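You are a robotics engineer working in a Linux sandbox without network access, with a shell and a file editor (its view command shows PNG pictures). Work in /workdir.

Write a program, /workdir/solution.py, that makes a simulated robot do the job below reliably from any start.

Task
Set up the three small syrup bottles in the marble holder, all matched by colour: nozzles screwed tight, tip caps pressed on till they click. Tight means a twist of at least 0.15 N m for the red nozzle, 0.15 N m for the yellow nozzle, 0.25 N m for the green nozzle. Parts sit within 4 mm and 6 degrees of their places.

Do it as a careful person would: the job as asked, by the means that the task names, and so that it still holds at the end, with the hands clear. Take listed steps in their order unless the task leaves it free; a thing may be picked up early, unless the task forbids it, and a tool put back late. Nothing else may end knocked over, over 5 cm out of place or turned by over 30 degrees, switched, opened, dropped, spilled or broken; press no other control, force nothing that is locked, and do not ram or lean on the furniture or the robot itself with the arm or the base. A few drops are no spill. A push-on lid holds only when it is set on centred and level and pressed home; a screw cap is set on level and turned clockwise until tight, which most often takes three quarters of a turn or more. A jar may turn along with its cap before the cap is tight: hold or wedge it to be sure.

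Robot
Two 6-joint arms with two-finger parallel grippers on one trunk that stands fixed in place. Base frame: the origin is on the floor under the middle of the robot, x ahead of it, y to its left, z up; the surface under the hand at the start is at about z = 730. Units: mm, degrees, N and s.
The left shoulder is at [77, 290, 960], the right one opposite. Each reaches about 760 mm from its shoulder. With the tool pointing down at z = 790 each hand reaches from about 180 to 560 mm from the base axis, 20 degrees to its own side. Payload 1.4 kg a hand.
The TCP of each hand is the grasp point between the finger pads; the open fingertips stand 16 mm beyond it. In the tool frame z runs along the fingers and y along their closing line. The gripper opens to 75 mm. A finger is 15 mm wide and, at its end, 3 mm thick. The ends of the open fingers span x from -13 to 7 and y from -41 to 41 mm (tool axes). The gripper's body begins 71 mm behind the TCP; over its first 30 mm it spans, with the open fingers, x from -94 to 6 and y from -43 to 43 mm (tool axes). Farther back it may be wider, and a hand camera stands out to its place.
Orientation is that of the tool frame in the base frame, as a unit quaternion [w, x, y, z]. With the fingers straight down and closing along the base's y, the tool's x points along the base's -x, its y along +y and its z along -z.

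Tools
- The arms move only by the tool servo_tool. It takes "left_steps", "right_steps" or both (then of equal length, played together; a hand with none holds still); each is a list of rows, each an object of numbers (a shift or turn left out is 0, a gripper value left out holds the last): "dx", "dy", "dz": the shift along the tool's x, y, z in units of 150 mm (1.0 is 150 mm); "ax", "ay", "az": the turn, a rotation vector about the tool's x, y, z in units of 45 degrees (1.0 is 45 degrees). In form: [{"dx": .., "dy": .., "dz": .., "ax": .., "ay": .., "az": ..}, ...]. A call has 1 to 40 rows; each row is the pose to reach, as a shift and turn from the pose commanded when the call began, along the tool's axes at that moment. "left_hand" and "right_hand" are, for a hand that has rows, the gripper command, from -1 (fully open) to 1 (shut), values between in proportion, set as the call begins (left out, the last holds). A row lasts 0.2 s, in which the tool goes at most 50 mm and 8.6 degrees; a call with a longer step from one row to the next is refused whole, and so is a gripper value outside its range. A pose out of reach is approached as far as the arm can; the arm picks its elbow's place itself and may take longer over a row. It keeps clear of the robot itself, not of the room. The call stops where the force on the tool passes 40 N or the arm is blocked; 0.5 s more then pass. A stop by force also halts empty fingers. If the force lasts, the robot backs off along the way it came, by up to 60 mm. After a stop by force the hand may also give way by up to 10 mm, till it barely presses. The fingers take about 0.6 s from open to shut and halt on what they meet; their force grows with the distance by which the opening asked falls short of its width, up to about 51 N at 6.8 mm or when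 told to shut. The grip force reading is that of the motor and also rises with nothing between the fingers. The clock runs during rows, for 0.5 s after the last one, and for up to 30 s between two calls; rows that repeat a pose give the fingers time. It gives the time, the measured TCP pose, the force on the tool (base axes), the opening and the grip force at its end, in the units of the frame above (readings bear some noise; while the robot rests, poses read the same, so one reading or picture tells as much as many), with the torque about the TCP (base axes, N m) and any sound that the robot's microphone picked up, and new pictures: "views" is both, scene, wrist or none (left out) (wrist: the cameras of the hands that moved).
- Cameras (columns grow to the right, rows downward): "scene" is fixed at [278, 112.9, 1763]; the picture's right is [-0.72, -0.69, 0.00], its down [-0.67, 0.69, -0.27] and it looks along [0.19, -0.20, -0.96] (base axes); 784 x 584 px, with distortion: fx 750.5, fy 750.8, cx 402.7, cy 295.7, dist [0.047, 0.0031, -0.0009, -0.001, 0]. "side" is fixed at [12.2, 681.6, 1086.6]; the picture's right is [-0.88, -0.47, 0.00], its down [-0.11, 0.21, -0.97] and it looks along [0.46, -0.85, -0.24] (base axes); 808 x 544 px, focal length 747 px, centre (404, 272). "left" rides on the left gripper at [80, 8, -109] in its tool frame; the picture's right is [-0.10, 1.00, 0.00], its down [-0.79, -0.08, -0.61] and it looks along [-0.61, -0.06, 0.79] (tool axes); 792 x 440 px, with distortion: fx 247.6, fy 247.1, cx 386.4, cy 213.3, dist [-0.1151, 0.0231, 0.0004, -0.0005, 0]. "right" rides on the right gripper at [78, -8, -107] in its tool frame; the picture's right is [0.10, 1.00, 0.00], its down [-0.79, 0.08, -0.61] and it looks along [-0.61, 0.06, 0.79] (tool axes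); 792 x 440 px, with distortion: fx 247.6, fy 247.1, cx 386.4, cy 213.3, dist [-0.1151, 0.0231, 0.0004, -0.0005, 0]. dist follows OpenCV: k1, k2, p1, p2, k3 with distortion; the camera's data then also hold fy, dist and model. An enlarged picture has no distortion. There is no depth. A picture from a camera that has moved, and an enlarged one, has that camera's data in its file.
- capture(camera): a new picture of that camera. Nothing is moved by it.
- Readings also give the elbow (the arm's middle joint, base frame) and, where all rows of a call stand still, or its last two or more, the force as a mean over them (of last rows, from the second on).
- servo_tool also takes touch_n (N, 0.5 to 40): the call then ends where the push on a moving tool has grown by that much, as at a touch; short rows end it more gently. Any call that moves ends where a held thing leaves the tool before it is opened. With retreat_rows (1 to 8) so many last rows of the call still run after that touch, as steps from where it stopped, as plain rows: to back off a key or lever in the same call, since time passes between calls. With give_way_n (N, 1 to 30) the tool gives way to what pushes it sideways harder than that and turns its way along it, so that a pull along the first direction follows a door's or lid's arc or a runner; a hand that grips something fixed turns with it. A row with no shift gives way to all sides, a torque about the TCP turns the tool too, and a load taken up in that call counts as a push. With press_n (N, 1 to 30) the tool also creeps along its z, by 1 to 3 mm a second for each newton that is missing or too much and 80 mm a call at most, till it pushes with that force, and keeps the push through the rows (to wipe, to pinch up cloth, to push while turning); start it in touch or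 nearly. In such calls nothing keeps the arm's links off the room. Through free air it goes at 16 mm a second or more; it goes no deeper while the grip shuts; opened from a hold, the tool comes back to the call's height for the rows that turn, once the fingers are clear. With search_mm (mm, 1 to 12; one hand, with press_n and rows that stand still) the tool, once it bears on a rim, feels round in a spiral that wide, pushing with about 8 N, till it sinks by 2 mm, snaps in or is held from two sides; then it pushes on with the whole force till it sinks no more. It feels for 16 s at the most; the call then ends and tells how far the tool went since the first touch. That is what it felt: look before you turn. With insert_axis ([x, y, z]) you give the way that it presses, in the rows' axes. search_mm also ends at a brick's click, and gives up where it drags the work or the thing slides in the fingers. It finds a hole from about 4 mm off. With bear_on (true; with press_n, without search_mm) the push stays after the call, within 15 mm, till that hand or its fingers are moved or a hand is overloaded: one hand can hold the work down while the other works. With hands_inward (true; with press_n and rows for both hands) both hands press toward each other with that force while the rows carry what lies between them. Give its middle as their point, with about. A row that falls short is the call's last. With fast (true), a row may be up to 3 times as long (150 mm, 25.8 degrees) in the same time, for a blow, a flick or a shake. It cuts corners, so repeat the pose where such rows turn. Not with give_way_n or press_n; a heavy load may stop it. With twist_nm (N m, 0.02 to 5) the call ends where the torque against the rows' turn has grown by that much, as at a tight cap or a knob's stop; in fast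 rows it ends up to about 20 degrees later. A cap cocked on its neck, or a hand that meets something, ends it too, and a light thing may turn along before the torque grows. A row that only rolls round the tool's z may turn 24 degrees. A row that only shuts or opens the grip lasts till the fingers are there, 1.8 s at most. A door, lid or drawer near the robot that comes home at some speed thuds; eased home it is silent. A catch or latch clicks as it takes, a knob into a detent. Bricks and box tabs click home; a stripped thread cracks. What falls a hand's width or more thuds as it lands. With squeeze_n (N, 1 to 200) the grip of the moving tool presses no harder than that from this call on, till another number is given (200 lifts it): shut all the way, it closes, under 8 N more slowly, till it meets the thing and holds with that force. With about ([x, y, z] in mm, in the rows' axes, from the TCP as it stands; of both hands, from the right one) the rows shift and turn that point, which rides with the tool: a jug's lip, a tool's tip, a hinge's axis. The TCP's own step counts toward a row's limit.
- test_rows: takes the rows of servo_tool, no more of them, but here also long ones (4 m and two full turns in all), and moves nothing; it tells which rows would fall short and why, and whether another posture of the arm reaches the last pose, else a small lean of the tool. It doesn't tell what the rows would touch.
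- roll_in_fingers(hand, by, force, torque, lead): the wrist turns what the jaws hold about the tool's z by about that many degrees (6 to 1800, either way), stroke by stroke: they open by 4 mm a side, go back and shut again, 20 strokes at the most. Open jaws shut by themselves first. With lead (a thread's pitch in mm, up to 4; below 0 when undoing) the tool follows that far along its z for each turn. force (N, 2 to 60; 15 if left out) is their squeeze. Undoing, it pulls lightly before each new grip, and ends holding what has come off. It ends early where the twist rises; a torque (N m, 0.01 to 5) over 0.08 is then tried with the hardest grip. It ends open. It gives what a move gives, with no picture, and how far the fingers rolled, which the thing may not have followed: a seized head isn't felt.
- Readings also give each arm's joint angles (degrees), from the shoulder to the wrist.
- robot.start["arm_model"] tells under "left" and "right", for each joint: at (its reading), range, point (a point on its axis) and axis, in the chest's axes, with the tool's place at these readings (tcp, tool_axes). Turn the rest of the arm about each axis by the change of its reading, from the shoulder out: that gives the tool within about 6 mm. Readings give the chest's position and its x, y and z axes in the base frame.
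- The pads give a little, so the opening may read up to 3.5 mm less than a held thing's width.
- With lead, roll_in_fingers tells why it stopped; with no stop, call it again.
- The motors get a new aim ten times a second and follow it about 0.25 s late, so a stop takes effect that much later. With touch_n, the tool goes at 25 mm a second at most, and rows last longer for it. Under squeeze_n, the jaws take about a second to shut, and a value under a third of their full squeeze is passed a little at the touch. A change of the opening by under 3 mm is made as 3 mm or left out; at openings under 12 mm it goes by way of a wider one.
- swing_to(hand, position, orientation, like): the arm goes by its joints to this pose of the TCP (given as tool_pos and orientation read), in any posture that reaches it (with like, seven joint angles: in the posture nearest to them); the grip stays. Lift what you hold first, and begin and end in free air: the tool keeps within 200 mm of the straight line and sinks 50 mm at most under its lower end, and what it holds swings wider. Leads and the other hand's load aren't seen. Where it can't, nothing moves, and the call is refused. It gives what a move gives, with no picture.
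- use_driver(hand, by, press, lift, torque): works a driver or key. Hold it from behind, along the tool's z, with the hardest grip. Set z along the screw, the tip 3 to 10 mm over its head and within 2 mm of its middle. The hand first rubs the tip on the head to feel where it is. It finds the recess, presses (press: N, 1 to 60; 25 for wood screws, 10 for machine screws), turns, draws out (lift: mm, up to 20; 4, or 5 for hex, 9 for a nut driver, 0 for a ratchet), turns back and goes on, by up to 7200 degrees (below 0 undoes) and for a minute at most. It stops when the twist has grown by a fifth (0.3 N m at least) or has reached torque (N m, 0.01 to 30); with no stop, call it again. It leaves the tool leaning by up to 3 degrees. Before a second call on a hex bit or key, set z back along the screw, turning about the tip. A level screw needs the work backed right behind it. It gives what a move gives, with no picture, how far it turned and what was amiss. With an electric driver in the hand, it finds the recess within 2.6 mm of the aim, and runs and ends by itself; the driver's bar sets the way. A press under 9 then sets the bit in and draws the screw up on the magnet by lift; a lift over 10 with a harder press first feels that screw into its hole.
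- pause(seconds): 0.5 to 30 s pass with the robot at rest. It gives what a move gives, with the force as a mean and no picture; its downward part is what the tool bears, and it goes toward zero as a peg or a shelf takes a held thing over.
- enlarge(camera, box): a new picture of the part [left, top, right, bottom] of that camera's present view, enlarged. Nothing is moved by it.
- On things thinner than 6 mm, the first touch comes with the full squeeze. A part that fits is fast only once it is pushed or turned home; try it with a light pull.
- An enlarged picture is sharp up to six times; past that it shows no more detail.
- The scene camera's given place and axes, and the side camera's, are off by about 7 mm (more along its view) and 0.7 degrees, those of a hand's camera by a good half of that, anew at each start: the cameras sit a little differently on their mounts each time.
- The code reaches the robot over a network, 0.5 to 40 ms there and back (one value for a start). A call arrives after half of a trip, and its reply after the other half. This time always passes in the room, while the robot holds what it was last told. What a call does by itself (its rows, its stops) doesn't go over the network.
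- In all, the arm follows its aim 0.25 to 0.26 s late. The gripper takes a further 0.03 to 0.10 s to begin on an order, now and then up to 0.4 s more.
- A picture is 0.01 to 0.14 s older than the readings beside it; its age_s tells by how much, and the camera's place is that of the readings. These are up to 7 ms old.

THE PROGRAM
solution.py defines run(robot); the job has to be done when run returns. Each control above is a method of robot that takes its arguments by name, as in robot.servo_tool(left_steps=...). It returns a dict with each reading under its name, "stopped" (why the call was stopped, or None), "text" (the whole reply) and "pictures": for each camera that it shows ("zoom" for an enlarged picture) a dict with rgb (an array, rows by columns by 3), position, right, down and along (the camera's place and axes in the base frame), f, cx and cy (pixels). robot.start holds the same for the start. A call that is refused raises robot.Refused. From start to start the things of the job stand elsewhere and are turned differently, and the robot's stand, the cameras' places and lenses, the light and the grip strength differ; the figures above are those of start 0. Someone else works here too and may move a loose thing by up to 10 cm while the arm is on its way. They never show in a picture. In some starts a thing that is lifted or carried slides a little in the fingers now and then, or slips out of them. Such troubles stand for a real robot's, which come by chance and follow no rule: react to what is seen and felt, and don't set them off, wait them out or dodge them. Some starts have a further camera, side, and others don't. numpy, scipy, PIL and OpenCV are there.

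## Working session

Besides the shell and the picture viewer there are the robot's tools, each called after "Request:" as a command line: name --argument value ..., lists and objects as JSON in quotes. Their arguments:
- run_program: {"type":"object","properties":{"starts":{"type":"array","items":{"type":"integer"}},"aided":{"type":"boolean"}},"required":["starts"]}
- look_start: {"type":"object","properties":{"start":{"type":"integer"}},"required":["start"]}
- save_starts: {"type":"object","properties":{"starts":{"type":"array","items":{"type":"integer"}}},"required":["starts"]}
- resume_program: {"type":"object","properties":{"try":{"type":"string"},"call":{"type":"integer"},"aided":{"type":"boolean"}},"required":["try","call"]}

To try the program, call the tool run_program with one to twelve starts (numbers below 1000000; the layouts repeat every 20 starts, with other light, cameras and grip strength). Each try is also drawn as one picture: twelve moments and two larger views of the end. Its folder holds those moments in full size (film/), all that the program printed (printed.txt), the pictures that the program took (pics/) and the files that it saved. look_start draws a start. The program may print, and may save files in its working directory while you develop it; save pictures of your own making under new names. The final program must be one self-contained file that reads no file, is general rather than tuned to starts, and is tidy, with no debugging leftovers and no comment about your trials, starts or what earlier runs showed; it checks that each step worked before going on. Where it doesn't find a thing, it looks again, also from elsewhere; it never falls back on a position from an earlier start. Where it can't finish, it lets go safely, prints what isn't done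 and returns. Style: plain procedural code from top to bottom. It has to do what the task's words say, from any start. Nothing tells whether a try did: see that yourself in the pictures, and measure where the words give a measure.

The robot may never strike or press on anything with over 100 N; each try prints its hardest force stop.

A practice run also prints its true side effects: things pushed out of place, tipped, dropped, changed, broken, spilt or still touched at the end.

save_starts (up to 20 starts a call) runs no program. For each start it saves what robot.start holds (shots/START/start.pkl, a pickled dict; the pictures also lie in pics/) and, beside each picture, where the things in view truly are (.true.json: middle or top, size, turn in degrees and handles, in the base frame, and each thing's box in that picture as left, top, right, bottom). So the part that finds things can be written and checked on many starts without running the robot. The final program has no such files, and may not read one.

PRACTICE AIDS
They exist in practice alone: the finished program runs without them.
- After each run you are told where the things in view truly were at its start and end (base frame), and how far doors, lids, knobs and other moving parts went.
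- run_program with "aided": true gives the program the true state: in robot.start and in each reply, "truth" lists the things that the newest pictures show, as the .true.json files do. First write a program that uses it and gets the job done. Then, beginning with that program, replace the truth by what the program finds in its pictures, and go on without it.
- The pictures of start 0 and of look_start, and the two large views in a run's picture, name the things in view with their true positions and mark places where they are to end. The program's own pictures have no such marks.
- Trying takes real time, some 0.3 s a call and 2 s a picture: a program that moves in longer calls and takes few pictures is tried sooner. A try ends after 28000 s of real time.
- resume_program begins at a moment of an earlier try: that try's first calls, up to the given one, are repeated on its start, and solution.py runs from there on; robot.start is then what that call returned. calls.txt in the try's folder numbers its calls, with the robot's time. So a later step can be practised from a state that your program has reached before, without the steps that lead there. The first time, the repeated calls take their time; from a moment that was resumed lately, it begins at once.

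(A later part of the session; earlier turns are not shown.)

```bash
cd /workdir; cat src/a_kin.py src/c_move.py
```

```text
"""Set up the syrup set: nozzles screwed on, tip caps clicked on, bottles in their wells.

The hands lie several degrees from where they are read, so both arms are first calibrated
from their own pictures of the parts. Each bottle is then stood on a free spot, gets its
nozzle and its tip cap there, and goes into the well that bears its colour.
Units are mm and radians; a pose is a 4x4 matrix in the base frame.
"""
from functools import cache
from itertools import product, takewhile
from types import SimpleNamespace as Record

import cv2
import numpy as np

DEG = np.pi / 180
TABLE = 730.0
EX, EY, UP = np.eye(3)
HANDS = ("left", "right")
SIDE = {"left": -1, "right": 1}
COLOURS = ("red", "yellow", "green")
PARTS = [("holder", None)] + list(product(("nozzle", "bottle", "cap"), COLOURS))

world = Record()


class Trouble(Exception):
    """A step that did not work out; the text says what is wrong."""


# ---------------------------------------------------------------- poses

def turn(vector):
    return cv2.Rodrigues(np.asarray(vector, float))[0]


def turn_vector(R):
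    v = np.array([R[2, 1] - R[1, 2], R[0, 2] - R[2, 0], R[1, 0] - R[0, 1]]) / 2
    sine, cosine = np.linalg.norm(v), (np.trace(R) - 1) / 2
    if cosine < -0.99:
        return cv2.Rodrigues(np.ascontiguousarray(R))[0].ravel()
    return v * np.arctan2(sine, cosine) / max(sine, 1e-12)


def pose(R=np.eye(3), p=(0, 0, 0)):
    T = np.eye(4)
    T[:3, :3], T[:3, 3] = R, p
    return T


def spin(vector):
    return pose(turn(vector))


def shift(x, y, z):
    return pose(p=(x, y, z))


def inverse(T):
    return pose(T[:3, :3].T, -T[:3, :3].T @ T[:3, 3])


def apply(T, points):
    return np.asarray(points) @ T[:3, :3].T + T[:3, 3]


def nudged(T, step):
    """T shifted by step[:3] and turned about its own origin by step[3:]."""
    return pose(turn(step[3:]) @ T[:3, :3], T[:3, 3] + step[:3])


def step_between(A, B):
    return np.r_[B[:3, 3] - A[:3, 3], turn_vector(B[:3, :3] @ A[:3, :3].T)]


def turn_onto(a, b):
    """The least turn that takes the direction a to b."""
    axis = np.cross(a, b)
    return turn(axis * np.arctan2(length(axis), a @ b) / max(length(axis), 1e-12))


def length(v):
    return float(np.linalg.norm(v))


# ---------------------------------------------------------------- arms

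UPPER_ARM, FOREARM, FOREARM_RISE, WRIST, WRIST_MOTOR = 264.0, 245.0, 60.0, 74.0, 70.0
WRIST_TO_TCP = np.array([44.0, 0.0, 166.3])
LIMITS = DEG * np.array([[-100, 100], [-60, 118], [24, 165], [-88, 88], [15, 165], [-118, 118]])
SAG = 0.006 * DEG
# An arm's calibration: joint offsets, shift and lean of its foot, shift and turn of its camera.
CALIBRATION_SD = np.r_[DEG * np.array([0.6, 0.6, 0.6, 3.5, 2.5, 3.5]), 12, 8, 5,
                       DEG * np.array([0.3, 1.0, 0.2]), 5, 3, 6, DEG * np.full(3, 0.4)]


def other_hand(hand):
    return HANDS[hand == "left"]


def foot(hand):
    return np.array([60.0, -300.0 * SIDE[hand], 960.1])


def links(hand, q):
    """The TCP's pose at joint angles q, and the ends of the forearm and of the wrist's motor."""
    s, fore = SIDE[hand], q[1] + q[2]
    out = np.array([np.cos(q[0]), s * np.sin(q[0]), 0])
    angles = np.array([q[1], fore - np.pi / 2, fore, fore + q[3], fore + q[3] - np.pi / 2])[:, None]
    sizes = np.array([UPPER_ARM, FOREARM_RISE, FOREARM, WRIST, WRIST_MOTOR])[:, None]
    chain = foot(hand) + 20 * out + np.cumsum(sizes * (out * np.sin(angles) + UP * np.cos(angles)), 0)
    R = (turn(UP * s * q[0]) @ turn(EY * (fore + q[3]))
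         @ turn(EX * s * (q[4] - np.pi / 2)) @ turn(UP * s * q[5]))
    return pose(R, chain[3] + R @ WRIST_TO_TCP), chain[1:]


def solve_arm(hand, T):
    """Joint angles that give the pose T; the elbow is left straight where it is too far."""
    s = SIDE[hand]
    w = T[:3, 3] - T[:3, :3] @ WRIST_TO_TCP - foot(hand)
    heading = np.arctan2(w[1], w[0])
    M = turn(-UP * heading) @ T[:3, :3]
    pitch = np.arctan2(M[0, 2], M[2, 2]) % (2 * np.pi)
    u, v = np.hypot(w[0], w[1]) - 20 - WRIST * np.sin(pitch), w[2] - WRIST * np.cos(pitch)
    lower = np.hypot(FOREARM, FOREARM_RISE)
    cosine = (u * u + v * v - UPPER_ARM ** 2 - lower ** 2) / (2 * UPPER_ARM * lower)
    bend = np.arccos(min(max(cosine, -1), 1))
    shoulder = np.arctan2(u, v) - np.arctan2(lower * np.sin(bend), UPPER_ARM + lower * np.cos(bend))
    elbow = bend + np.arctan2(FOREARM_RISE, FOREARM)
    return np.array([s * heading, shoulder, elbow, pitch - shoulder - elbow,
                     np.pi / 2 - s * np.arcsin(min(max(M[1, 2], -1), 1)),
                     s * np.arctan2(M[1, 0], M[1, 1])])


def joint_errors(hand, q, calibration):
    """What the joints truly stand beyond their readings: offsets, and the hand's sag."""
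    pitch, roll, yaw = q[1] + q[2] + q[3], q[4] - np.pi / 2, 56.0
    sag = [0, 0, 0, np.sin(pitch) * (WRIST + yaw * np.cos(roll)), np.cos(pitch) * yaw * np.sin(roll), 0]
    return calibration[:6] + SAG * np.array(sag)


def foot_error(hand, calibration):
    return nudged(shift(*foot(hand)), calibration[6:12]) @ shift(*-foot(hand))


def true_tool(hand, q, calibration=None):
    c = world.calibration[hand] if calibration is None else calibration
    return foot_error(hand, c) @ links(hand, q + joint_errors(hand, q, c))[0]


def true_mount(hand, calibration=None):
    c = world.calibration[hand] if calibration is None else calibration
    return nudged(world.mount[hand], c[12:])


def joints_for(hand, T):
    """The joint readings at which the tool truly stands at T."""
    c = world.calibration[hand]
    q = solve_arm(hand, inverse(foot_error(hand, c)) @ T)
    return q - joint_errors(hand, q - c[:6], c)


def joint_room(hand, q):
    """How far the nearest joint is from its limit, by reading and in truth."""
    both = np.array([q, q + world.calibration[hand][:6]])
    return min((both - LIMITS[:, 0]).min(), (LIMITS[:, 1] - both).min())


# ---------------------------------------------------------------- talking to the robot

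ROW_KEYS = ("dx", "dy", "dz", "ax", "ay", "az")


def order(control, **arguments):
    reply = getattr(world.robot, control)(**arguments)
    world.now.update(reply)
    return reply


def read_pose(hand):
    w, *v = world.now[hand + "_orientation"]
    R = turn(2 * np.arctan2(length(v), w) * np.array(v) / max(length(v), 1e-9))
    return pose(R, world.now[hand + "_tool_pos"])


def joints(hand):
    return solve_arm(hand, read_pose(hand))


def tool(hand):
    """Where a hand's TCP truly is."""
    return true_tool(hand, joints(hand))


def gap_of(hand):
    return world.now[hand + "_finger_gap"]


def line(A, B, stride=35.0, swing=7 * DEG, about=(0, 0, 0)):
    """Poses from A to B between which the tool's point about goes straight."""
    pivot = shift(*about)
    step = step_between(A @ pivot, B @ pivot)
    reach = length(step[:3]) + length(step[3:]) * length(about)
    n = int(np.ceil(max(reach / stride, length(step[3:]) / swing, 1)))
    return [nudged(A @ pivot, step * k / n) @ inverse(pivot) for k in range(1, n + 1)]


def joint_line(hand, q):
    start = joints(hand)
    n = int(np.ceil(max(abs(q - start).max() / (4 * DEG), abs(q - start).sum() / (8 * DEG), 1)))
    return [true_tool(hand, start + (q - start) * k / n) for k in range(1, n + 1)]


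def send(hand, aims, **options):
    """Commands these poses, as the motors read them, and tells why the hand was stopped, if it was."""
    rows = []
    for aim in aims:
        rows += line(rows[-1] if rows else world.aim[hand], aim, 48, 8.4 * DEG)
    while rows:
        back = inverse(world.aim[hand])
        steps = [step_between(np.eye(4), back @ row) for row in rows[:40]]
        steps = list(takewhile(lambda step: length(step[3:]) < 160 * DEG, steps))
        listed = [dict(zip(ROW_KEYS, map(float, np.r_[step[:3] / 150, step[3:] / (45 * DEG)]))) for step in steps]
        stopped = order("servo_tool", **{hand + "_steps": listed}, **options)["stopped"]
        world.aim[hand], rows = read_pose(hand) if stopped else rows[len(steps) - 1], rows[len(steps):]
        if stopped:
            return stopped
    return None


def bear(hand, poses, **options):
    """Takes a hand through true poses, keeping up whatever push it already exerts."""
    lead = step_between(read_pose(hand), world.aim[hand])
    return send(hand, [nudged(links(hand, joints_for(hand, T))[0], lead) for T in poses], **options)


def follow(hand, poses, **options):
    """Takes a hand that presses on nothing through true poses."""
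    world.aim[hand] = read_pose(hand)
    return bear(hand, poses, **options)


def relax(hand):
    """Takes back the push of a hand, which would otherwise dart ahead when it lets go."""
    send(hand, [read_pose(hand)])


def move(hand, T, stride=20):
    if follow(hand, line(tool(hand), T, stride)):
        raise Trouble(f"the {hand} hand was stopped: {world.now['stopped']}")


def settle(hand, T, tolerance=1.0, tries=4):
    """Moves to T, corrects what the soft joints leave over, and gives the distance that remains."""
    for attempt in range(tries + 1):
        error = step_between(tool(hand), T)
        if attempt == tries or length(error[:3]) < tolerance and length(error[3:]) < 0.8 * DEG:
            return length(error[:3])
        move(hand, T)


def set_gap(hand, gap, squeeze=200):
    order("servo_tool", squeeze_n=squeeze, **{hand + "_steps": [{}], hand + "_hand": 1 - 2 * gap / 75})
    return gap_of(hand)


def take_look(hand):
    return make_look(hand, order("capture", camera=hand)["pictures"][hand])


def zoom_on(hand, points):
    """An enlarged look of a hand's camera that takes in these points, or None if it can't."""
    lens = world.lens[hand]
    seen = apply(inverse(tool(hand) @ true_mount(hand)), points)
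    seen = seen[(seen[:, 2] > 20) & (np.hypot(*flat(seen).T) < 1.8)]
    if len(seen) == 0:
        return None
    pixels, size = to_pixels(lens, flat(seen)), np.array(lens.rgb.shape[1::-1])
    half = size / 2 * np.clip(((np.ptp(pixels, axis=0) + 16) / size).max(), 1 / 6, 0.8)
    middle = np.clip((pixels.min(0) + pixels.max(0)) / 2, half, size - half)
    corners = [int(v) for v in np.r_[middle - half + 0.5, middle + half]]
    return make_look(hand, order("enlarge", camera=hand, box=corners)["pictures"]["zoom"])
```

```bash
cd /workdir; cat src/g_job.py src/f_act.py
```

```text
# ---------------------------------------------------------------- the nozzle

TIGHTENING_TORQUE = 0.48


def height_of(thing):
    return place_of(thing)[2, 3] - TABLE


def screw_path(nozzle, angle, push, step=8 * DEG, wobble=0.0):
    """Tool poses that turn a held nozzle clockwise and push it down by some mm."""
    point = place_of(nozzle)[:3, 3]
    T = placing(tool(nozzle.hand), nozzle.at, point)
    return [shift(*wobble * np.sin(np.pi * a / angle) * circle(1, 0, np.array([4 * np.pi * a / angle]))[0][0]
                  - UP * (push + PITCH * a / (2 * np.pi))) @ swung(T, point, -a) for a in between(0, angle, step)]


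def set_nozzle_on(nozzle, bottle):
    """Takes a nozzle to its bottle, and turns it on the rim till it drops onto the thread."""
    hand = min(HANDS, key=lambda hand: length(nozzle.at[:2, 3] - foot(hand)[:2]))
    spot = best_work_spot(bottle, hand)
    if length(spot - bottle.at[:3, 3]) > 5:
        move_over(bottle, spot)
    if not take(nozzle, spot + UP * NOZZLE_SEAT, hands=[hand], tilts=[0]):
        bring_nearer(nozzle, hand)
        if not take(nozzle, spot + UP * NOZZLE_SEAT, hands=[hand], tilts=[0]):
            raise Trouble(f"the {name_of(nozzle)} is out of reach")
    heading = screwing_arc(hand, spot, [bottle])[0]
    above = bottle.at[:3, 3] + UP * (NECK_TOP + 9)
    T = placing(tool(hand), nozzle.at, above)
    travel(hand, swung(T, above, heading - heading_of(T)))
    check_held(nozzle)
    look_around(hand)
    if length(bottle.at[:2, 3] - above[:2]) > 15:
        raise Trouble(f"the {name_of(bottle)} has been moved")
    for _ in range(4):
        look_closely(hand, [nozzle, bottle])
        for rise in (5, 1.5):
            line_up(nozzle, 0, bottle.at[:3, 3] + UP * (NECK_TOP + rise))
        start = tool(hand)
        move(hand, shift(0, 0, -9) @ start)
        for angle, step, wobble in ((25 * DEG, 8 * DEG, 0), (60 * DEG, 4 * DEG, 2.8)):
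            bear(hand, screw_path(nozzle, angle, 5, step, wobble))
            note('turned', hand, nozzle)
            if height_of(nozzle) < NECK_TOP - 4.5:
                bottle.bearer, bottle.at, bottle.sd = nozzle, shift(0, 0, -NOZZLE_SEAT), FIXED_SD
                return run_down(nozzle)
        relax(hand)
        move(hand, shift(0, 0, 10) @ tool(hand))
        move(hand, shift(0, 0, 8) @ start)
        check_held(nozzle)
    raise Trouble(f"the {name_of(nozzle)} doesn't go onto its bottle")


def grip_again(hand, nozzle, heading):
    """Takes a new hold of a nozzle on its bottle, the open fingers being round it."""
    T, goal = (pinch("nozzle", nozzle.at, h, 0) for h in (heading_of(tool(hand)), heading))
    follow(hand, [swung(T, nozzle.at[:3, 3], a) for a in between(0, swing_angle(hand, goal), 8 * DEG)])
    look_closely(hand, [nozzle])
    settle(hand, pinch("nozzle", nozzle.at, heading, 0), 1.2, 3)
    shut_on(hand, nozzle, 200)


def run_down(nozzle):
    """Screws a nozzle most of the way down; the push on it keeps its bottle from turning along."""
    hand, left = nozzle.hand, 430 * DEG
    arc = screwing_arc(hand, place_of(nozzle)[:3, 3] * (1, 1, 0) + TABLE * UP, stack_of(nozzle))
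    relax(hand)
    while left > 20 * DEG and len(arc) > 5:
        if nozzle.hand is None:
            grip_again(hand, nozzle, arc[0])
        angle = np.clip(-swing_angle(hand, pinch("nozzle", place_of(nozzle), arc[-1], 0)), 10 * DEG, left)
        follow(hand, screw_path(nozzle, angle, 20))
        note('ran %.0f' % (angle / DEG), hand, nozzle)
        relax(hand)
        let_go(nozzle, 54)
        left -= angle
    if nozzle.hand:
        let_go(nozzle)
    withdraw(hand)


def steady(nozzle):
    """One hand takes hold of a nozzle's bottle from the side; gives the plan of that hold."""
    for _ in range(3):
        spot = np.r_[nozzle.at[:2, 3], TABLE]
        hold = best_hold(spot, stack_of(nozzle))
        if hold is None:
            break
        make_way_for(hold.hand)
        set_gap(hold.hand, OPENING["bottle"])
        travel(hold.hand, hold.pose @ shift(0, 0, -40))
        look_around(hold.hand)
        if length(nozzle.at[:2, 3] - spot[:2]) < 12:
            look_closely(hold.hand, [nozzle])
            settle(hold.hand, shift(*nozzle.at[:2, 3] - spot[:2], 0) @ hold.pose, 1.2)
            if abs(set_gap(hold.hand, 0) - WIDTH["bottle"]) < 5:
                return hold
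            break
    raise Trouble(f"the {nozzle.colour} bottle can't be held")


def twist_on(hand):
    """The clockwise twist between the hands, as both of them feel it."""
    return (world.now[hand + "_ft_torque"][2] - world.now[other_hand(hand) + "_ft_torque"][2]) / 2


def tightening_stroke(nozzle, arc):
    """Turns briskly till the nozzle resists, then step by step; tells whether it has become tight."""
    hand, at_rest = nozzle.hand, twist_on(nozzle.hand)
    stopped = follow(hand, screw_path(nozzle, arc[0] - arc[-1], 3, 5 * DEG), twist_nm=0.15)
    note('stroke', hand, nozzle)
    left = (heading_of(tool(hand)) - arc[-1] + np.pi) % (2 * np.pi) - np.pi
    for T in screw_path(nozzle, left + 3 * DEG, 0, 2 * DEG) if stopped and left > 0 else ():
        send(hand, [links(hand, joints_for(hand, T))[0]] * 2)
        note('step %.2f' % (twist_on(hand) - at_rest), hand, nozzle)
        if twist_on(hand) - at_rest > TIGHTENING_TORQUE:
            return True
    return False


def tighten(nozzle):
    """One hand holds the bottle while the other turns its nozzle till it is tight."""
    hold = steady(nozzle)
    hand, tight = other_hand(hold.hand), False
    set_gap(hand, 56)
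    travel(hand, shift(0, 0, 25) @ pinch("nozzle", nozzle.at, hold.arc[0], 0))
    look_closely(hand, [nozzle])
    for _ in range(16):
        grip_again(hand, nozzle, hold.arc[0])
        tight = tightening_stroke(nozzle, hold.arc)
        relax(hand)
        let_go(nozzle, 56)
        if tight or gap_of(hold.hand) < WIDTH["bottle"] - 5:
            break
    withdraw(hand)
    park(hand)
    set_gap(hold.hand, OPENING["bottle"])
    withdraw(hold.hand)
    if not tight or height_of(nozzle) > NOZZLE_SEAT + 5:
        raise Trouble(f"the {name_of(nozzle)} doesn't get tight")
    nozzle.at[2, 3] = TABLE + NOZZLE_SEAT


# ---------------------------------------------------------------- the cap, and the holder

CAP_TILTS = TILTS[TILTS > -12 * DEG]


def press_cap_on(cap, nozzle):
    seat = nozzle.at[:3, 3] + UP * CAP_SEAT
    for _ in range(3):
        if take(cap, seat, tilts=CAP_TILTS):
            break
        bring_nearer(cap, min(HANDS, key=lambda hand: length(cap.at[:2, 3] - foot(hand)[:2])))
    else:
        raise Trouble(f"the {name_of(cap)} can't be taken the right way round")
    hand = cap.hand
    bring(cap, seat, 22)
    look_around(hand)
    for _ in range(4):
        look = look_closely(hand, [cap, nozzle])
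        hole_evidence([look], cap)
        tip = nozzle.at[:3, 3] + UP * NOZZLE_TIP
        for rise in (6, 2.5):
            line_up(cap, -10, tip + UP * rise)
        move(hand, shift(0, 0, -12) @ tool(hand))
        note('cap lowered', hand, cap)
        if height_of(cap) - height_of(nozzle) - 10 < NOZZLE_TIP - 4:
            break
        relax(hand)
        move(hand, shift(0, 0, 10) @ tool(hand))
    for k in range(12):
        bear(hand, [shift(0, 0, -4) @ tool(hand)] * 2)
        note('press', hand, cap)
        if 'click' in world.now['text'] or world.now[hand + '_wrist_force'][2] > 30:
            break
    relax(hand)
    let_go(cap, 30)
    cap.bearer, cap.at, cap.sd = nozzle, shift(0, 0, CAP_SEAT), FIXED_SD
    withdraw(hand)


def well_of(colour):
    return apply(world.things["holder", None].at, EX * WELLS[colour])


def seat_bottle(nozzle):
    holder, bottle = world.things["holder", None], world.things["bottle", nozzle.colour]
    if not take(nozzle, well_of(nozzle.colour) + UP * (WELL_FLOOR + NOZZLE_SEAT)):
        raise Trouble(f"the {nozzle.colour} well is out of reach")
    hand = nozzle.hand
    for _ in range(4):
        well = well_of(nozzle.colour)
        bring(nozzle, well + UP * (WELL_FLOOR + NOZZLE_SEAT), HOLDER_HEIGHT - WELL_FLOOR + 12)
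        look_around(hand)
        if length(well_of(nozzle.colour) - well) < 10:
            break
    for _ in range(4):
        look_closely(hand, [nozzle, bottle, holder])
        for rise in (7, 3):
            line_up(nozzle, -NOZZLE_SEAT, well_of(nozzle.colour) + UP * (HOLDER_HEIGHT + rise))
        move(hand, shift(0, 0, -18) @ tool(hand), 5)
        note('in well', hand, bottle)
        if height_of(bottle) < HOLDER_RIM - 4:
            break
        relax(hand)
        move(hand, shift(0, 0, 12) @ tool(hand))
    bear(hand, line(tool(hand), shift(0, 0, -4 - height_of(bottle)) @ tool(hand), 6))
    note('on floor', hand, bottle)
    relax(hand)
    let_go(nozzle, 56)
    withdraw(hand)


def find_everything():
    sights, finger_looks = survey()
    make_sense_of(sights, finger_looks)
    holder = world.things["holder", None]
    if label_evidence(sights, holder) < 0:
        holder.at = holder.at @ spin(UP * np.pi)
    chart_table(sights)


def note(*a):
    pass
# ---------------------------------------------------------------- looking again

def seek(looks, thing):
    """Seeks a resting part afresh in these pictures; a nozzle on its bottle is sought by the bottle."""
    lowest = min(stack_of(thing), key=lambda part: place_of(part)[2, 3])
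    found = detect_holder(looks) if thing.kind == "holder" else detect(looks, lowest.kind, lowest.colour)
    if found is None or found.fit < 0.5:
        return False
    if thing.kind == "holder":
        turned = (found.at[:3, 0] @ thing.at[:3, 0]) + label_evidence(looks, found) < 0
        found.at = found.at @ spin(UP * np.pi * turned)
    if lowest is thing:
        thing.at, thing.sd = found.at, found.sd
    else:
        thing.at[:2, 3] = found.at[:2, 3]
    return True


def look_around(hand):
    """Checks that the parts near a hand are where they were, and follows those that have been moved."""
    look = take_look(hand)
    for thing in resting_things():
        if thing.bearer is None and length((thing.at - look.eye)[:3, 3]) < 380:
            twin = new_thing(thing.kind, thing.colour, thing.at, sd=thing.sd)
            adjust([look], [twin], (7, 3, 1.5))
            if twin.shown > 25 and twin.fit < 0.3:
                seek([look], thing)
            elif twin.fit > 0.6 and length((twin.at - thing.at)[:3, 3]) > 5:
                thing.at = twin.at


def look_closely(hand, things):
    """Fits these parts to an enlarged picture, and gives the picture; they have to be about where expected."""
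    shapes = [SYRUP[24:] - UP * drop for drop in (0, 32)]
    points = [apply(place_of(thing), np.vstack(shapes if thing.kind == "bottle" else SOLIDS[thing.kind]))
              for thing in things]
    look = zoom_on(hand, np.vstack([np.vstack(points) + step for step in 5 * np.vstack([np.eye(3), -np.eye(3)])]))
    starts = [thing.at for thing in things]
    for reaches in ((4, 2, 1.2, 1.2), (10, 5, 2.5, 1.2, 1.2)) if look else ():
        adjust([look], things, reaches)
        if all(thing.fit > 0.4 for thing in things):
            return look
        for thing, start in zip(things, starts):
            thing.at = start
    raise Trouble(f"the {name_of(min(things, key=lambda thing: thing.fit))} isn't seen where it should be")


# ---------------------------------------------------------------- taking and putting

SQUEEZE = {"bottle": 25, "nozzle": 35, "cap": 30}


def make_way_for(hand):
    mate = other_hand(hand)
    if abs(joints(mate) - PARK).max() > 15 * DEG:
        park(mate)


def shut_on(hand, thing, squeeze=None):
    """Shuts the fingers on a part between them, and checks that they have it."""
    at = inverse(tool(hand)) @ thing.at
    by_ends = abs(at[1, 2]) > 0.7
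    gap = set_gap(hand, 0, squeeze or SQUEEZE[thing.kind])
    if not -4.5 < gap - (20 if by_ends else WIDTH[thing.kind]) < 2.5:
        raise Trouble(f"the {hand} hand shut to {gap} mm on the {name_of(thing)}")
    axis = at[:3, 2] * (EY if by_ends else 1 - EY)
    thing.at = pose(turn_onto(at[:3, 2], axis) @ at[:3, :3], at[:3, 3] * (1 - EY))
    thing.hand, thing.sd = hand, HELD_SD


def check_held(thing):
    if gap_of(thing.hand) < WIDTH[thing.kind] - 5:
        raise Trouble(f"the {name_of(thing)} has slipped out of the {thing.hand} hand")


def let_go(thing, gap=None):
    """Opens the fingers on a part that is borne by something else."""
    hand, T = thing.hand, place_of(thing)
    set_gap(hand, gap or OPENING[thing.kind])
    axis = T[:3, 2] * (1 - UP if is_lying(T) else UP)
    thing.at, thing.hand = pose(turn_onto(T[:3, 2], axis) @ T[:3, :3], T[:3, 3]), None
    thing.sd = LYING_SD if is_lying(T) else STANDING_SD if T[2, 3] < TABLE + 50 else MOUNTED_SD


def withdraw(hand):
    """Draws the open fingers back from a part, as far as the arm can."""
    T = tool(hand)
    way = [T @ shift(0, 0, -back) for back in np.arange(10, STAND_OFF + 1, 10)]
    way = list(takewhile(lambda step: joint_room(hand, joints_for(hand, step)) > 1 * DEG, way))
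    if way:
        move(hand, way[-1])


def take(thing, point, upright=True, hands=HANDS, tilts=TILTS):
    """Picks a part up with a grip that can bring it to a point; gives False if there is none."""
    for _ in range(5):
        grip = best_grip(thing, point, upright, hands, tilts)
        if grip is None:
            return False
        hand, planned = grip.hand, thing.at.copy()
        make_way_for(hand)
        set_gap(hand, OPENING[thing.kind])
        travel(hand, backed_off(grip.pose))
        look_around(hand)
        if length((thing.at - planned)[:3, 3]) > 12:
            continue
        look = look_closely(hand, [thing])
        if thing.kind == "cap" and upright and hole_evidence([look], thing) < 0:
            thing.at = thing.at @ spin(EY * np.pi)
            continue
        turned = (thing.at @ inverse(planned))[:3, :3]
        T = pinch(thing.kind, thing.at, heading_of(pose(turned) @ grip.pose), grip.tilt)
        if pose_cost(hand, T, OPENING[thing.kind], [thing]) == np.inf:
            continue
        move(hand, T @ shift(0, 0, -14))
        settle(hand, T, 1.2, 3)
        shut_on(hand, thing)
        move(hand, shift(0, 0, 12) @ tool(hand))
        check_held(thing)
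        return True
    raise Trouble(f"the {name_of(thing)} keeps changing its place")


def bring(thing, point, rise, upright=True):
    """Carries a held part till it is some way above a point, coming from the best side."""
    hand = thing.hand
    cost, T = best_place(hand, placing(tool(hand), thing.at, point, upright), point, thing)
    if cost == np.inf:
        raise Trouble(f"the {hand} hand can't bring the {name_of(thing)} to its place")
    travel(hand, shift(0, 0, rise) @ T)
    check_held(thing)


def move_over(thing, spot):
    """Moves a part to another spot of the table."""
    point = np.r_[spot[:2], thing.at[2, 3]]
    if not take(thing, point, upright=False):
        raise Trouble(f"the {name_of(thing)} is out of reach")
    hand = thing.hand
    bring(thing, point, 10, upright=False)
    T = placing(tool(hand), thing.at, point + 4 * UP, not is_lying(place_of(thing)))
    settle(hand, T, 1.5, 2)
    move(hand, shift(0, 0, -7) @ T)
    relax(hand)
    let_go(thing)
    thing.at[2, 3] = point[2]
    withdraw(hand)


def bring_nearer(thing, hand):
    spots = [(cost + abs(length(spot[:2] - foot(hand)[:2]) - 380) / 10, spot) for cost, spot in free_spots([thing])]
    for _, spot in sorted(spots, key=lambda option: option[0])[:6]:
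        if best_grip(thing, np.r_[spot[:2], thing.at[2, 3]], upright=False):
            return move_over(thing, spot)
    raise Trouble(f"the {name_of(thing)} is out of reach")


def line_up(thing, mouth, point):
    """Brings a held part's mouth, a point on its axis, as near to a point as the soft joints allow."""
    hand, at = thing.hand, thing.at @ shift(0, 0, mouth)
    for _ in range(9):
        T, wanted = tool(hand), placing(tool(hand), at, point)
        error = point - (T @ at)[:3, 3]
        if length(step_between(T, wanted)[3:]) > 0.9 * DEG:
            move(hand, wanted)
        elif length(error[:2]) > 0.6 or abs(error[2]) > 1.5:
            move(hand, shift(*error) @ T)
        else:
            break
```

Request:
run_program --starts '[0,1,2,4]' --aided true

```text
start 0: the program crashed; ended at 110 s after 41 calls; force stops 0; side effects: syrup green is still touched; picture: runs/014_start0/film.png
truly, at the start (base frame, mm): syrup holder middle [516.0, 60.0, 748.0], turned 32.0 degrees; small hibiscus syrup bottle middle [348.0, 172.0, 790.0], turned -35.0 degrees; small tea syrup bottle middle [416.0, 265.0, 790.0], turned -103.0 degrees; small mint syrup bottle middle [537.0, 222.0, 790.0], turned -72.0 degrees; red nozzle middle [576.0, -260.0, 749.0], turned -46.0 degrees; red tip cap middle [484.0, -183.0, 737.0], turned -21.0 degrees; yellow nozzle middle [331.0, -96.0, 749.0], turned -42.0 degrees; yellow tip cap middle [565.0, -159.0, 737.0], turned -176.0 degrees; green nozzle middle [398.0, -132.0, 749.0], turned 95.0 degrees; green tip cap middle [457.0, -78.0, 737.0], turned 5.0 degrees; infuser basket middle [324.0, -485.0, 757.0], turned -90.0 degrees; little teapot middle [367.0, -580.0, 771.0], turned 0.0 degrees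; little cup middle [377.0, -405.0, 755.0], turned -90.0 degrees; little teapot lid middle [427.0, -485.0, 746.0], turned -90.0 degrees; timer pillar middle [384.0, 385.0, 787.0], turned -90.0 degrees; thumb nut middle [312.0, 395.0, 738.0], turned -90.0 degrees
truly, at the end (base frame, mm): syrup holder middle [516.0, 60.0, 748.0], turned 32.0 degrees; small hibiscus syrup bottle middle [348.0, 172.0, 790.0], turned -35.0 degrees; small tea syrup bottle middle [416.0, 265.0, 790.0], turned -103.0 degrees; small mint syrup bottle middle [533.0, 222.0, 790.0], turned -66.0 degrees; red nozzle middle [576.0, -260.0, 749.0], turned -46.0 degrees; red tip cap middle [484.0, -183.0, 737.0], turned -21.0 degrees; yellow nozzle middle [331.0, -96.0, 749.0], turned -42.0 degrees; yellow tip cap middle [565.0, -159.0, 737.0], turned -176.0 degrees; green nozzle middle [398.0, -132.0, 749.0], turned 95.0 degrees; green tip cap middle [457.0, -78.0, 737.0], turned 5.0 degrees; infuser basket middle [324.0, -485.0, 757.0], turned -90.0 degrees; timer pillar middle [384.0, 385.0, 787.0], turned -90.0 degrees; little cup middle [377.0, -405.0, 755.0], turned -90.0 degrees; little teapot middle [367.0, -580.0, 771.0], turned 0.0 degrees; little teapot lid middle [427.0, -485.0, 746.0], turned -90.0 degrees; peg board middle [384.0, 420.0, 747.0], turned -90.0 degrees
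Traceback (most recent call last):
  File "solution.py", line 14, in run
    core.set_nozzle_on(N,B); checkpoint(world,'c1')
    ~~~~~~~~~~~~~~~~~~^^^^^
  File "/workdir/dev/x.py", line 39, in g
    try: r=f(*a,**k); return r
           ~^^^^^^^^
  File "/workdir/dev/core.py", line 1438, in set_nozzle_on
    move_over(bottle, spot)
    ~~~~~~~~~^^^^^^^^^^^^^^
  File "/workdir/dev/x.py", line 39, in g
    try: r=f(*a,**k); return r
           ~^^^^^^^^
  File "/workdir/dev/core.py", line 1384, in move_over
    bring(thing, point, 10, upright=False)
    ~~~~~^^^^^^^^^^^^^^^^^^^^^^^^^^^^^^^^^
  File "/workdir/dev/core.py", line 1374, in bring
    travel(hand, shift(0, 0, rise) @ T)
    ~~~~~~^^^^^^^^^^^^^^^^^^^^^^^^^^^^^
  File "/workdir/dev/x.py", line 39, in g
    try: r=f(*a,**k); return r
           ~^^^^^^^^
  File "/workdir/dev/core.py", line 1070, in travel
    raise Trouble(f"the {hand} hand was stopped on its way: {world.now['stopped']}")
core.Trouble: the left hand was stopped on its way: stopped in row 5 (left hand): the held thing left the tool; the commanded pose is now the measured one

start 1: the program crashed; ended at 183 s after 95 calls; force stops 0; side effects: none; picture: runs/014_start1/film.png
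truly, at the start (base frame, mm): syrup holder middle [553.0, -55.0, 748.0], turned -88.0 degrees; small hibiscus syrup bottle middle [402.0, 140.0, 790.0], turned 61.0 degrees; small tea syrup bottle middle [370.0, 238.0, 790.0], turned -120.0 degrees; small mint syrup bottle middle [514.0, 170.0, 790.0], turned 103.0 degrees; red nozzle middle [459.0, -244.0, 749.0], turned 132.0 degrees; red tip cap middle [441.0, -317.0, 737.0], turned -92.0 degrees; yellow nozzle middle [315.0, -224.0, 749.0], turned 0.0 degrees; yellow tip cap middle [400.0, -235.0, 737.0], turned 127.0 degrees; green nozzle middle [448.0, -132.0, 749.0], turned -97.0 degrees; green tip cap middle [462.0, -190.0, 740.0], turned -97.0 degrees; little cup middle [377.0, -455.0, 755.0], turned -90.0 degrees; timer pillar middle [384.0, 335.0, 787.0], turned -90.0 degrees; thumb nut middle [312.0, 345.0, 738.0], turned -90.0 degrees; infuser basket middle [324.0, -535.0, 757.0], turned -90.0 degrees; little teapot lid middle [427.0, -535.0, 746.0], turned -90.0 degrees; peg board middle [384.0, 370.0, 747.0], turned -90.0 degrees
truly, at the end (base frame, mm): syrup holder middle [553.0, -55.0, 748.0], turned -88.0 degrees; small hibiscus syrup bottle middle [402.0, 140.0, 790.0], turned 61.0 degrees; small tea syrup bottle middle [370.0, 238.0, 790.0], turned -120.0 degrees; small mint syrup bottle middle [399.0, 3.0, 790.0], turned -5.0 degrees; red nozzle middle [459.0, -244.0, 749.0], turned 132.0 degrees; red tip cap middle [441.0, -317.0, 737.0], turned -92.0 degrees; yellow nozzle middle [315.0, -224.0, 749.0], turned 0.0 degrees; yellow tip cap middle [400.0, -235.0, 737.0], turned 127.0 degrees; green nozzle middle [399.0, 3.0, 860.0], turned 179.0 degrees; green tip cap middle [462.0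, -190.0, 740.0], turned -97.0 degrees; timer pillar middle [384.0, 405.0, 787.0], turned -90.0 degrees; thumb nut middle [312.0, 420.0, 738.0], turned -90.0 degrees; timer pillar middle [384.0, 335.0, 787.0], turned -90.0 degrees; thumb nut middle [312.0, 345.0, 738.0], turned -90.0 degrees; peg board middle [384.0, 370.0, 747.0], turned -90.0 degrees; timer base middle [452.0, 570.0, 793.0], turned -90.0 degrees
Traceback (most recent call last):
  File "solution.py", line 14, in run
    core.set_nozzle_on(N,B); checkpoint(world,'c1')
    ~~~~~~~~~~~~~~~~~~^^^^^
  File "/workdir/dev/x.py", line 39, in g
    try: r=f(*a,**k); return r
           ~^^^^^^^^
  File "/workdir/dev/core.py", line 1462, in set_nozzle_on
    return run_down(nozzle)
  File "/workdir/dev/core.py", line 1486, in run_down
    grip_again(hand, nozzle, arc[0])
    ~~~~~~~~~~^^^^^^^^^^^^^^^^^^^^^^
  File "/workdir/dev/core.py", line 1474, in grip_again
    look_closely(hand, [nozzle])
    ~~~~~~~~~~~~^^^^^^^^^^^^^^^^
  File "/workdir/dev/x.py", line 39, in g
    try: r=f(*a,**k); return r
           ~^^^^^^^^
  File "/workdir/dev/core.py", line 1289, in look_closely
    raise Trouble(f"the {name_of(min(things, key=lambda thing: thing.fit))} isn't seen where it should be")
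core.Trouble: the green nozzle isn't seen where it should be

start 2: the program crashed; ended at 307 s after 171 calls; force stops 0; side effects: none; picture: runs/014_start2/film.png
truly, at the start (base frame, mm): syrup holder middle [565.0, 0.0, 748.0], turned 95.0 degrees; small hibiscus syrup bottle middle [426.0, 118.0, 790.0], turned 60.0 degrees; small tea syrup bottle middle [526.0, 290.0, 790.0], turned -151.0 degrees; small mint syrup bottle middle [592.0, 169.0, 790.0], turned 98.0 degrees; red nozzle middle [423.0, -166.0, 749.0], turned 61.0 degrees; red tip cap middle [312.0, -287.0, 737.0], turned 177.0 degrees; yellow nozzle middle [378.0, -274.0, 749.0], turned -163.0 degrees; yellow tip cap middle [636.0, -243.0, 737.0], turned -83.0 degrees; green nozzle middle [458.0, -235.0, 749.0], turned -47.0 degrees; green tip cap middle [587.0, -197.0, 737.0], turned -28.0 degrees; timer pillar middle [384.0, 405.0, 787.0], turned -90.0 degrees; timer pillar middle [384.0, 335.0, 787.0], turned -90.0 degrees; thumb nut middle [312.0, 420.0, 738.0], turned -90.0 degrees; thumb nut middle [312.0, 345.0, 738.0], turned -90.0 degrees; peg board middle [384.0, 370.0, 747.0], turned -90.0 degrees; little cup middle [377.0, -455.0, 755.0], turned -90.0 degrees
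truly, at the end (base frame, mm): syrup holder middle [565.0, 0.0, 748.0], turned 95.0 degrees; small hibiscus syrup bottle middle [393.0, 23.0, 790.0], turned -26.0 degrees; small tea syrup bottle middle [526.0, 290.0, 790.0], turned -151.0 degrees; small mint syrup bottle middle [592.0, 169.0, 790.0], turned 98.0 degrees; red nozzle middle [393.0, 23.0, 857.0], turned -62.0 degrees; red tip cap middle [312.0, -287.0, 737.0], turned 177.0 degrees; yellow nozzle middle [378.0, -274.0, 749.0], turned -163.0 degrees; yellow tip cap middle [636.0, -243.0, 737.0], turned -83.0 degrees; green nozzle middle [458.0, -235.0, 749.0], turned -47.0 degrees; green tip cap middle [587.0, -197.0, 737.0], turned -28.0 degrees; little cup middle [377.0, -455.0, 755.0], turned -90.0 degrees; timer pillar middle [384.0, 405.0, 787.0], turned -90.0 degrees; thumb nut middle [312.0, 420.0, 738.0], turned -90.0 degrees; timer pillar middle [384.0, 335.0, 787.0], turned -90.0 degrees; thumb nut middle [312.0, 345.0, 738.0], turned -90.0 degrees; infuser basket middle [324.0, -535.0, 757.0], turned -90.0 degrees
Traceback (most recent call last):
  File "solution.py", line 16, in run
    core.press_cap_on(C,N); checkpoint(world,'c3')
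    ~~~~~~~~~~~~~~~~~^^^^^
  File "/workdir/dev/x.py", line 39, in g
    try: r=f(*a,**k); return r
           ~^^^^^^^^
  File "/workdir/dev/core.py", line 1568, in press_cap_on
    if take(cap, seat, tilts=CAP_TILTS):
       ~~~~^^^^^^^^^^^^^^^^^^^^^^^^^^^^
  File "/workdir/dev/x.py", line 39, in g
    try: r=f(*a,**k); return r
           ~^^^^^^^^
  File "/workdir/dev/core.py", line 1361, in take
    shut_on(hand, thing)
    ~~~~~~~^^^^^^^^^^^^^
  File "/workdir/dev/core.py", line 1309, in shut_on
    raise Trouble(f"the {hand} hand shut to {gap} mm on the {name_of(thing)}")
core.Trouble: the right hand shut to 0.0 mm on the red cap

start 4: the program crashed; ended at 121 s after 48 calls; force stops 0; side effects: spilled 65 ml or g; something was spilt; picture: runs/014_start4/film.png
truly, at the start (base frame, mm): syrup holder middle [636.0, 55.0, 748.0], turned 71.0 degrees; small hibiscus syrup bottle middle [364.0, 140.0, 790.0], turned -13.0 degrees; small tea syrup bottle middle [528.0, 357.0, 790.0], turned -106.0 degrees; small mint syrup bottle middle [476.0, 225.0, 790.0], turned -106.0 degrees; red nozzle middle [528.0, -186.0, 749.0], turned 133.0 degrees; red tip cap middle [444.0, -62.0, 737.0], turned -154.0 degrees; yellow nozzle middle [518.0, 18.0, 749.0], turned -101.0 degrees; yellow tip cap middle [731.0, -181.0, 737.0], turned 103.0 degrees; green nozzle middle [394.0, 28.0, 749.0], turned -107.0 degrees; green tip cap middle [660.0, -100.0, 737.0], turned 46.0 degrees; timer pillar middle [434.0, 435.0, 787.0], turned -90.0 degrees; thumb nut middle [362.0, 445.0, 738.0], turned -90.0 degrees; little cup middle [427.0, -355.0, 755.0], turned -90.0 degrees; peg board middle [434.0, 470.0, 747.0], turned -90.0 degrees; timer pillar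 middle [434.0, 505.0, 787.0], turned -90.0 degrees; thumb nut middle [362.0, 520.0, 738.0], turned -90.0 degrees
truly, at the end (base frame, mm): syrup holder middle [636.0, 55.0, 748.0], turned 71.0 degrees; small hibiscus syrup bottle middle [364.0, 140.0, 790.0], turned -13.0 degrees; small tea syrup bottle middle [528.0, 357.0, 790.0], turned -106.0 degrees; small mint syrup bottle middle [480.0, -41.0, 754.0], turned 108.0 degrees; red nozzle middle [528.0, -186.0, 749.0], turned 133.0 degrees; red tip cap middle [456.0, -89.0, 737.0], turned 114.0 degrees; yellow nozzle middle [552.0, -2.0, 749.0], turned -149.0 degrees; yellow tip cap middle [731.0, -181.0, 737.0], turned 103.0 degrees; green nozzle middle [386.0, 27.0, 749.0], turned -110.0 degrees; green tip cap middle [660.0, -100.0, 737.0], turned 46.0 degrees; infuser basket middle [374.0, -435.0, 757.0], turned -90.0 degrees; little teapot middle [417.0, -530.0, 771.0], turned 0.0 degrees; little cup middle [427.0, -355.0, 755.0], turned -90.0 degrees; little teapot lid middle [477.0, -435.0, 746.0], turned -90.0 degrees; napkin middle [602.0, -504.0, 752.0], its own corners [[653.0, -413.0, 735.0], [600.0, -471.0, 731.0], [559.0, -582.0, 731.0], [635.0, -495.0, 760.0]], 17% lying open; timer pillar middle [434.0, 435.0, 787.0], turned -90.0 degrees
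Traceback (most recent call last):
  File "solution.py", line 14, in run
    core.set_nozzle_on(N,B); checkpoint(world,'c1')
    ~~~~~~~~~~~~~~~~~~^^^^^
  File "/workdir/dev/x.py", line 39, in g
    try: r=f(*a,**k); return r
           ~^^^^^^^^
  File "/workdir/dev/core.py", line 1440, in set_nozzle_on
    bring_nearer(nozzle, hand)
    ~~~~~~~~~~~~^^^^^^^^^^^^^^
  File "/workdir/dev/core.py", line 1398, in bring_nearer
    return move_over(thing, spot)
  File "/workdir/dev/x.py", line 39, in g
    try: r=f(*a,**k); return r
           ~^^^^^^^^
  File "/workdir/dev/core.py", line 1381, in move_over
    if not take(thing, point, upright=False):
           ~~~~^^^^^^^^^^^^^^^^^^^^^^^^^^^^^
  File "/workdir/dev/x.py", line 39, in g
    try: r=f(*a,**k); return r
           ~^^^^^^^^
  File "/workdir/dev/core.py", line 1347, in take
    travel(hand, backed_off(grip.pose))
    ~~~~~~^^^^^^^^^^^^^^^^^^^^^^^^^^^^^
  File "/workdir/dev/x.py", line 39, in g
    try: r=f(*a,**k); return r
           ~^^^^^^^^
  File "/workdir/dev/core.py", line 1068, in travel
    way = best_way(hand, high_ways(hand, goal), 20)
  File "/workdir/dev/core.py", line 1014, in best_way
    raise Trouble(f"no free way for the {hand} hand")
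core.Trouble: no free way for the left hand
```

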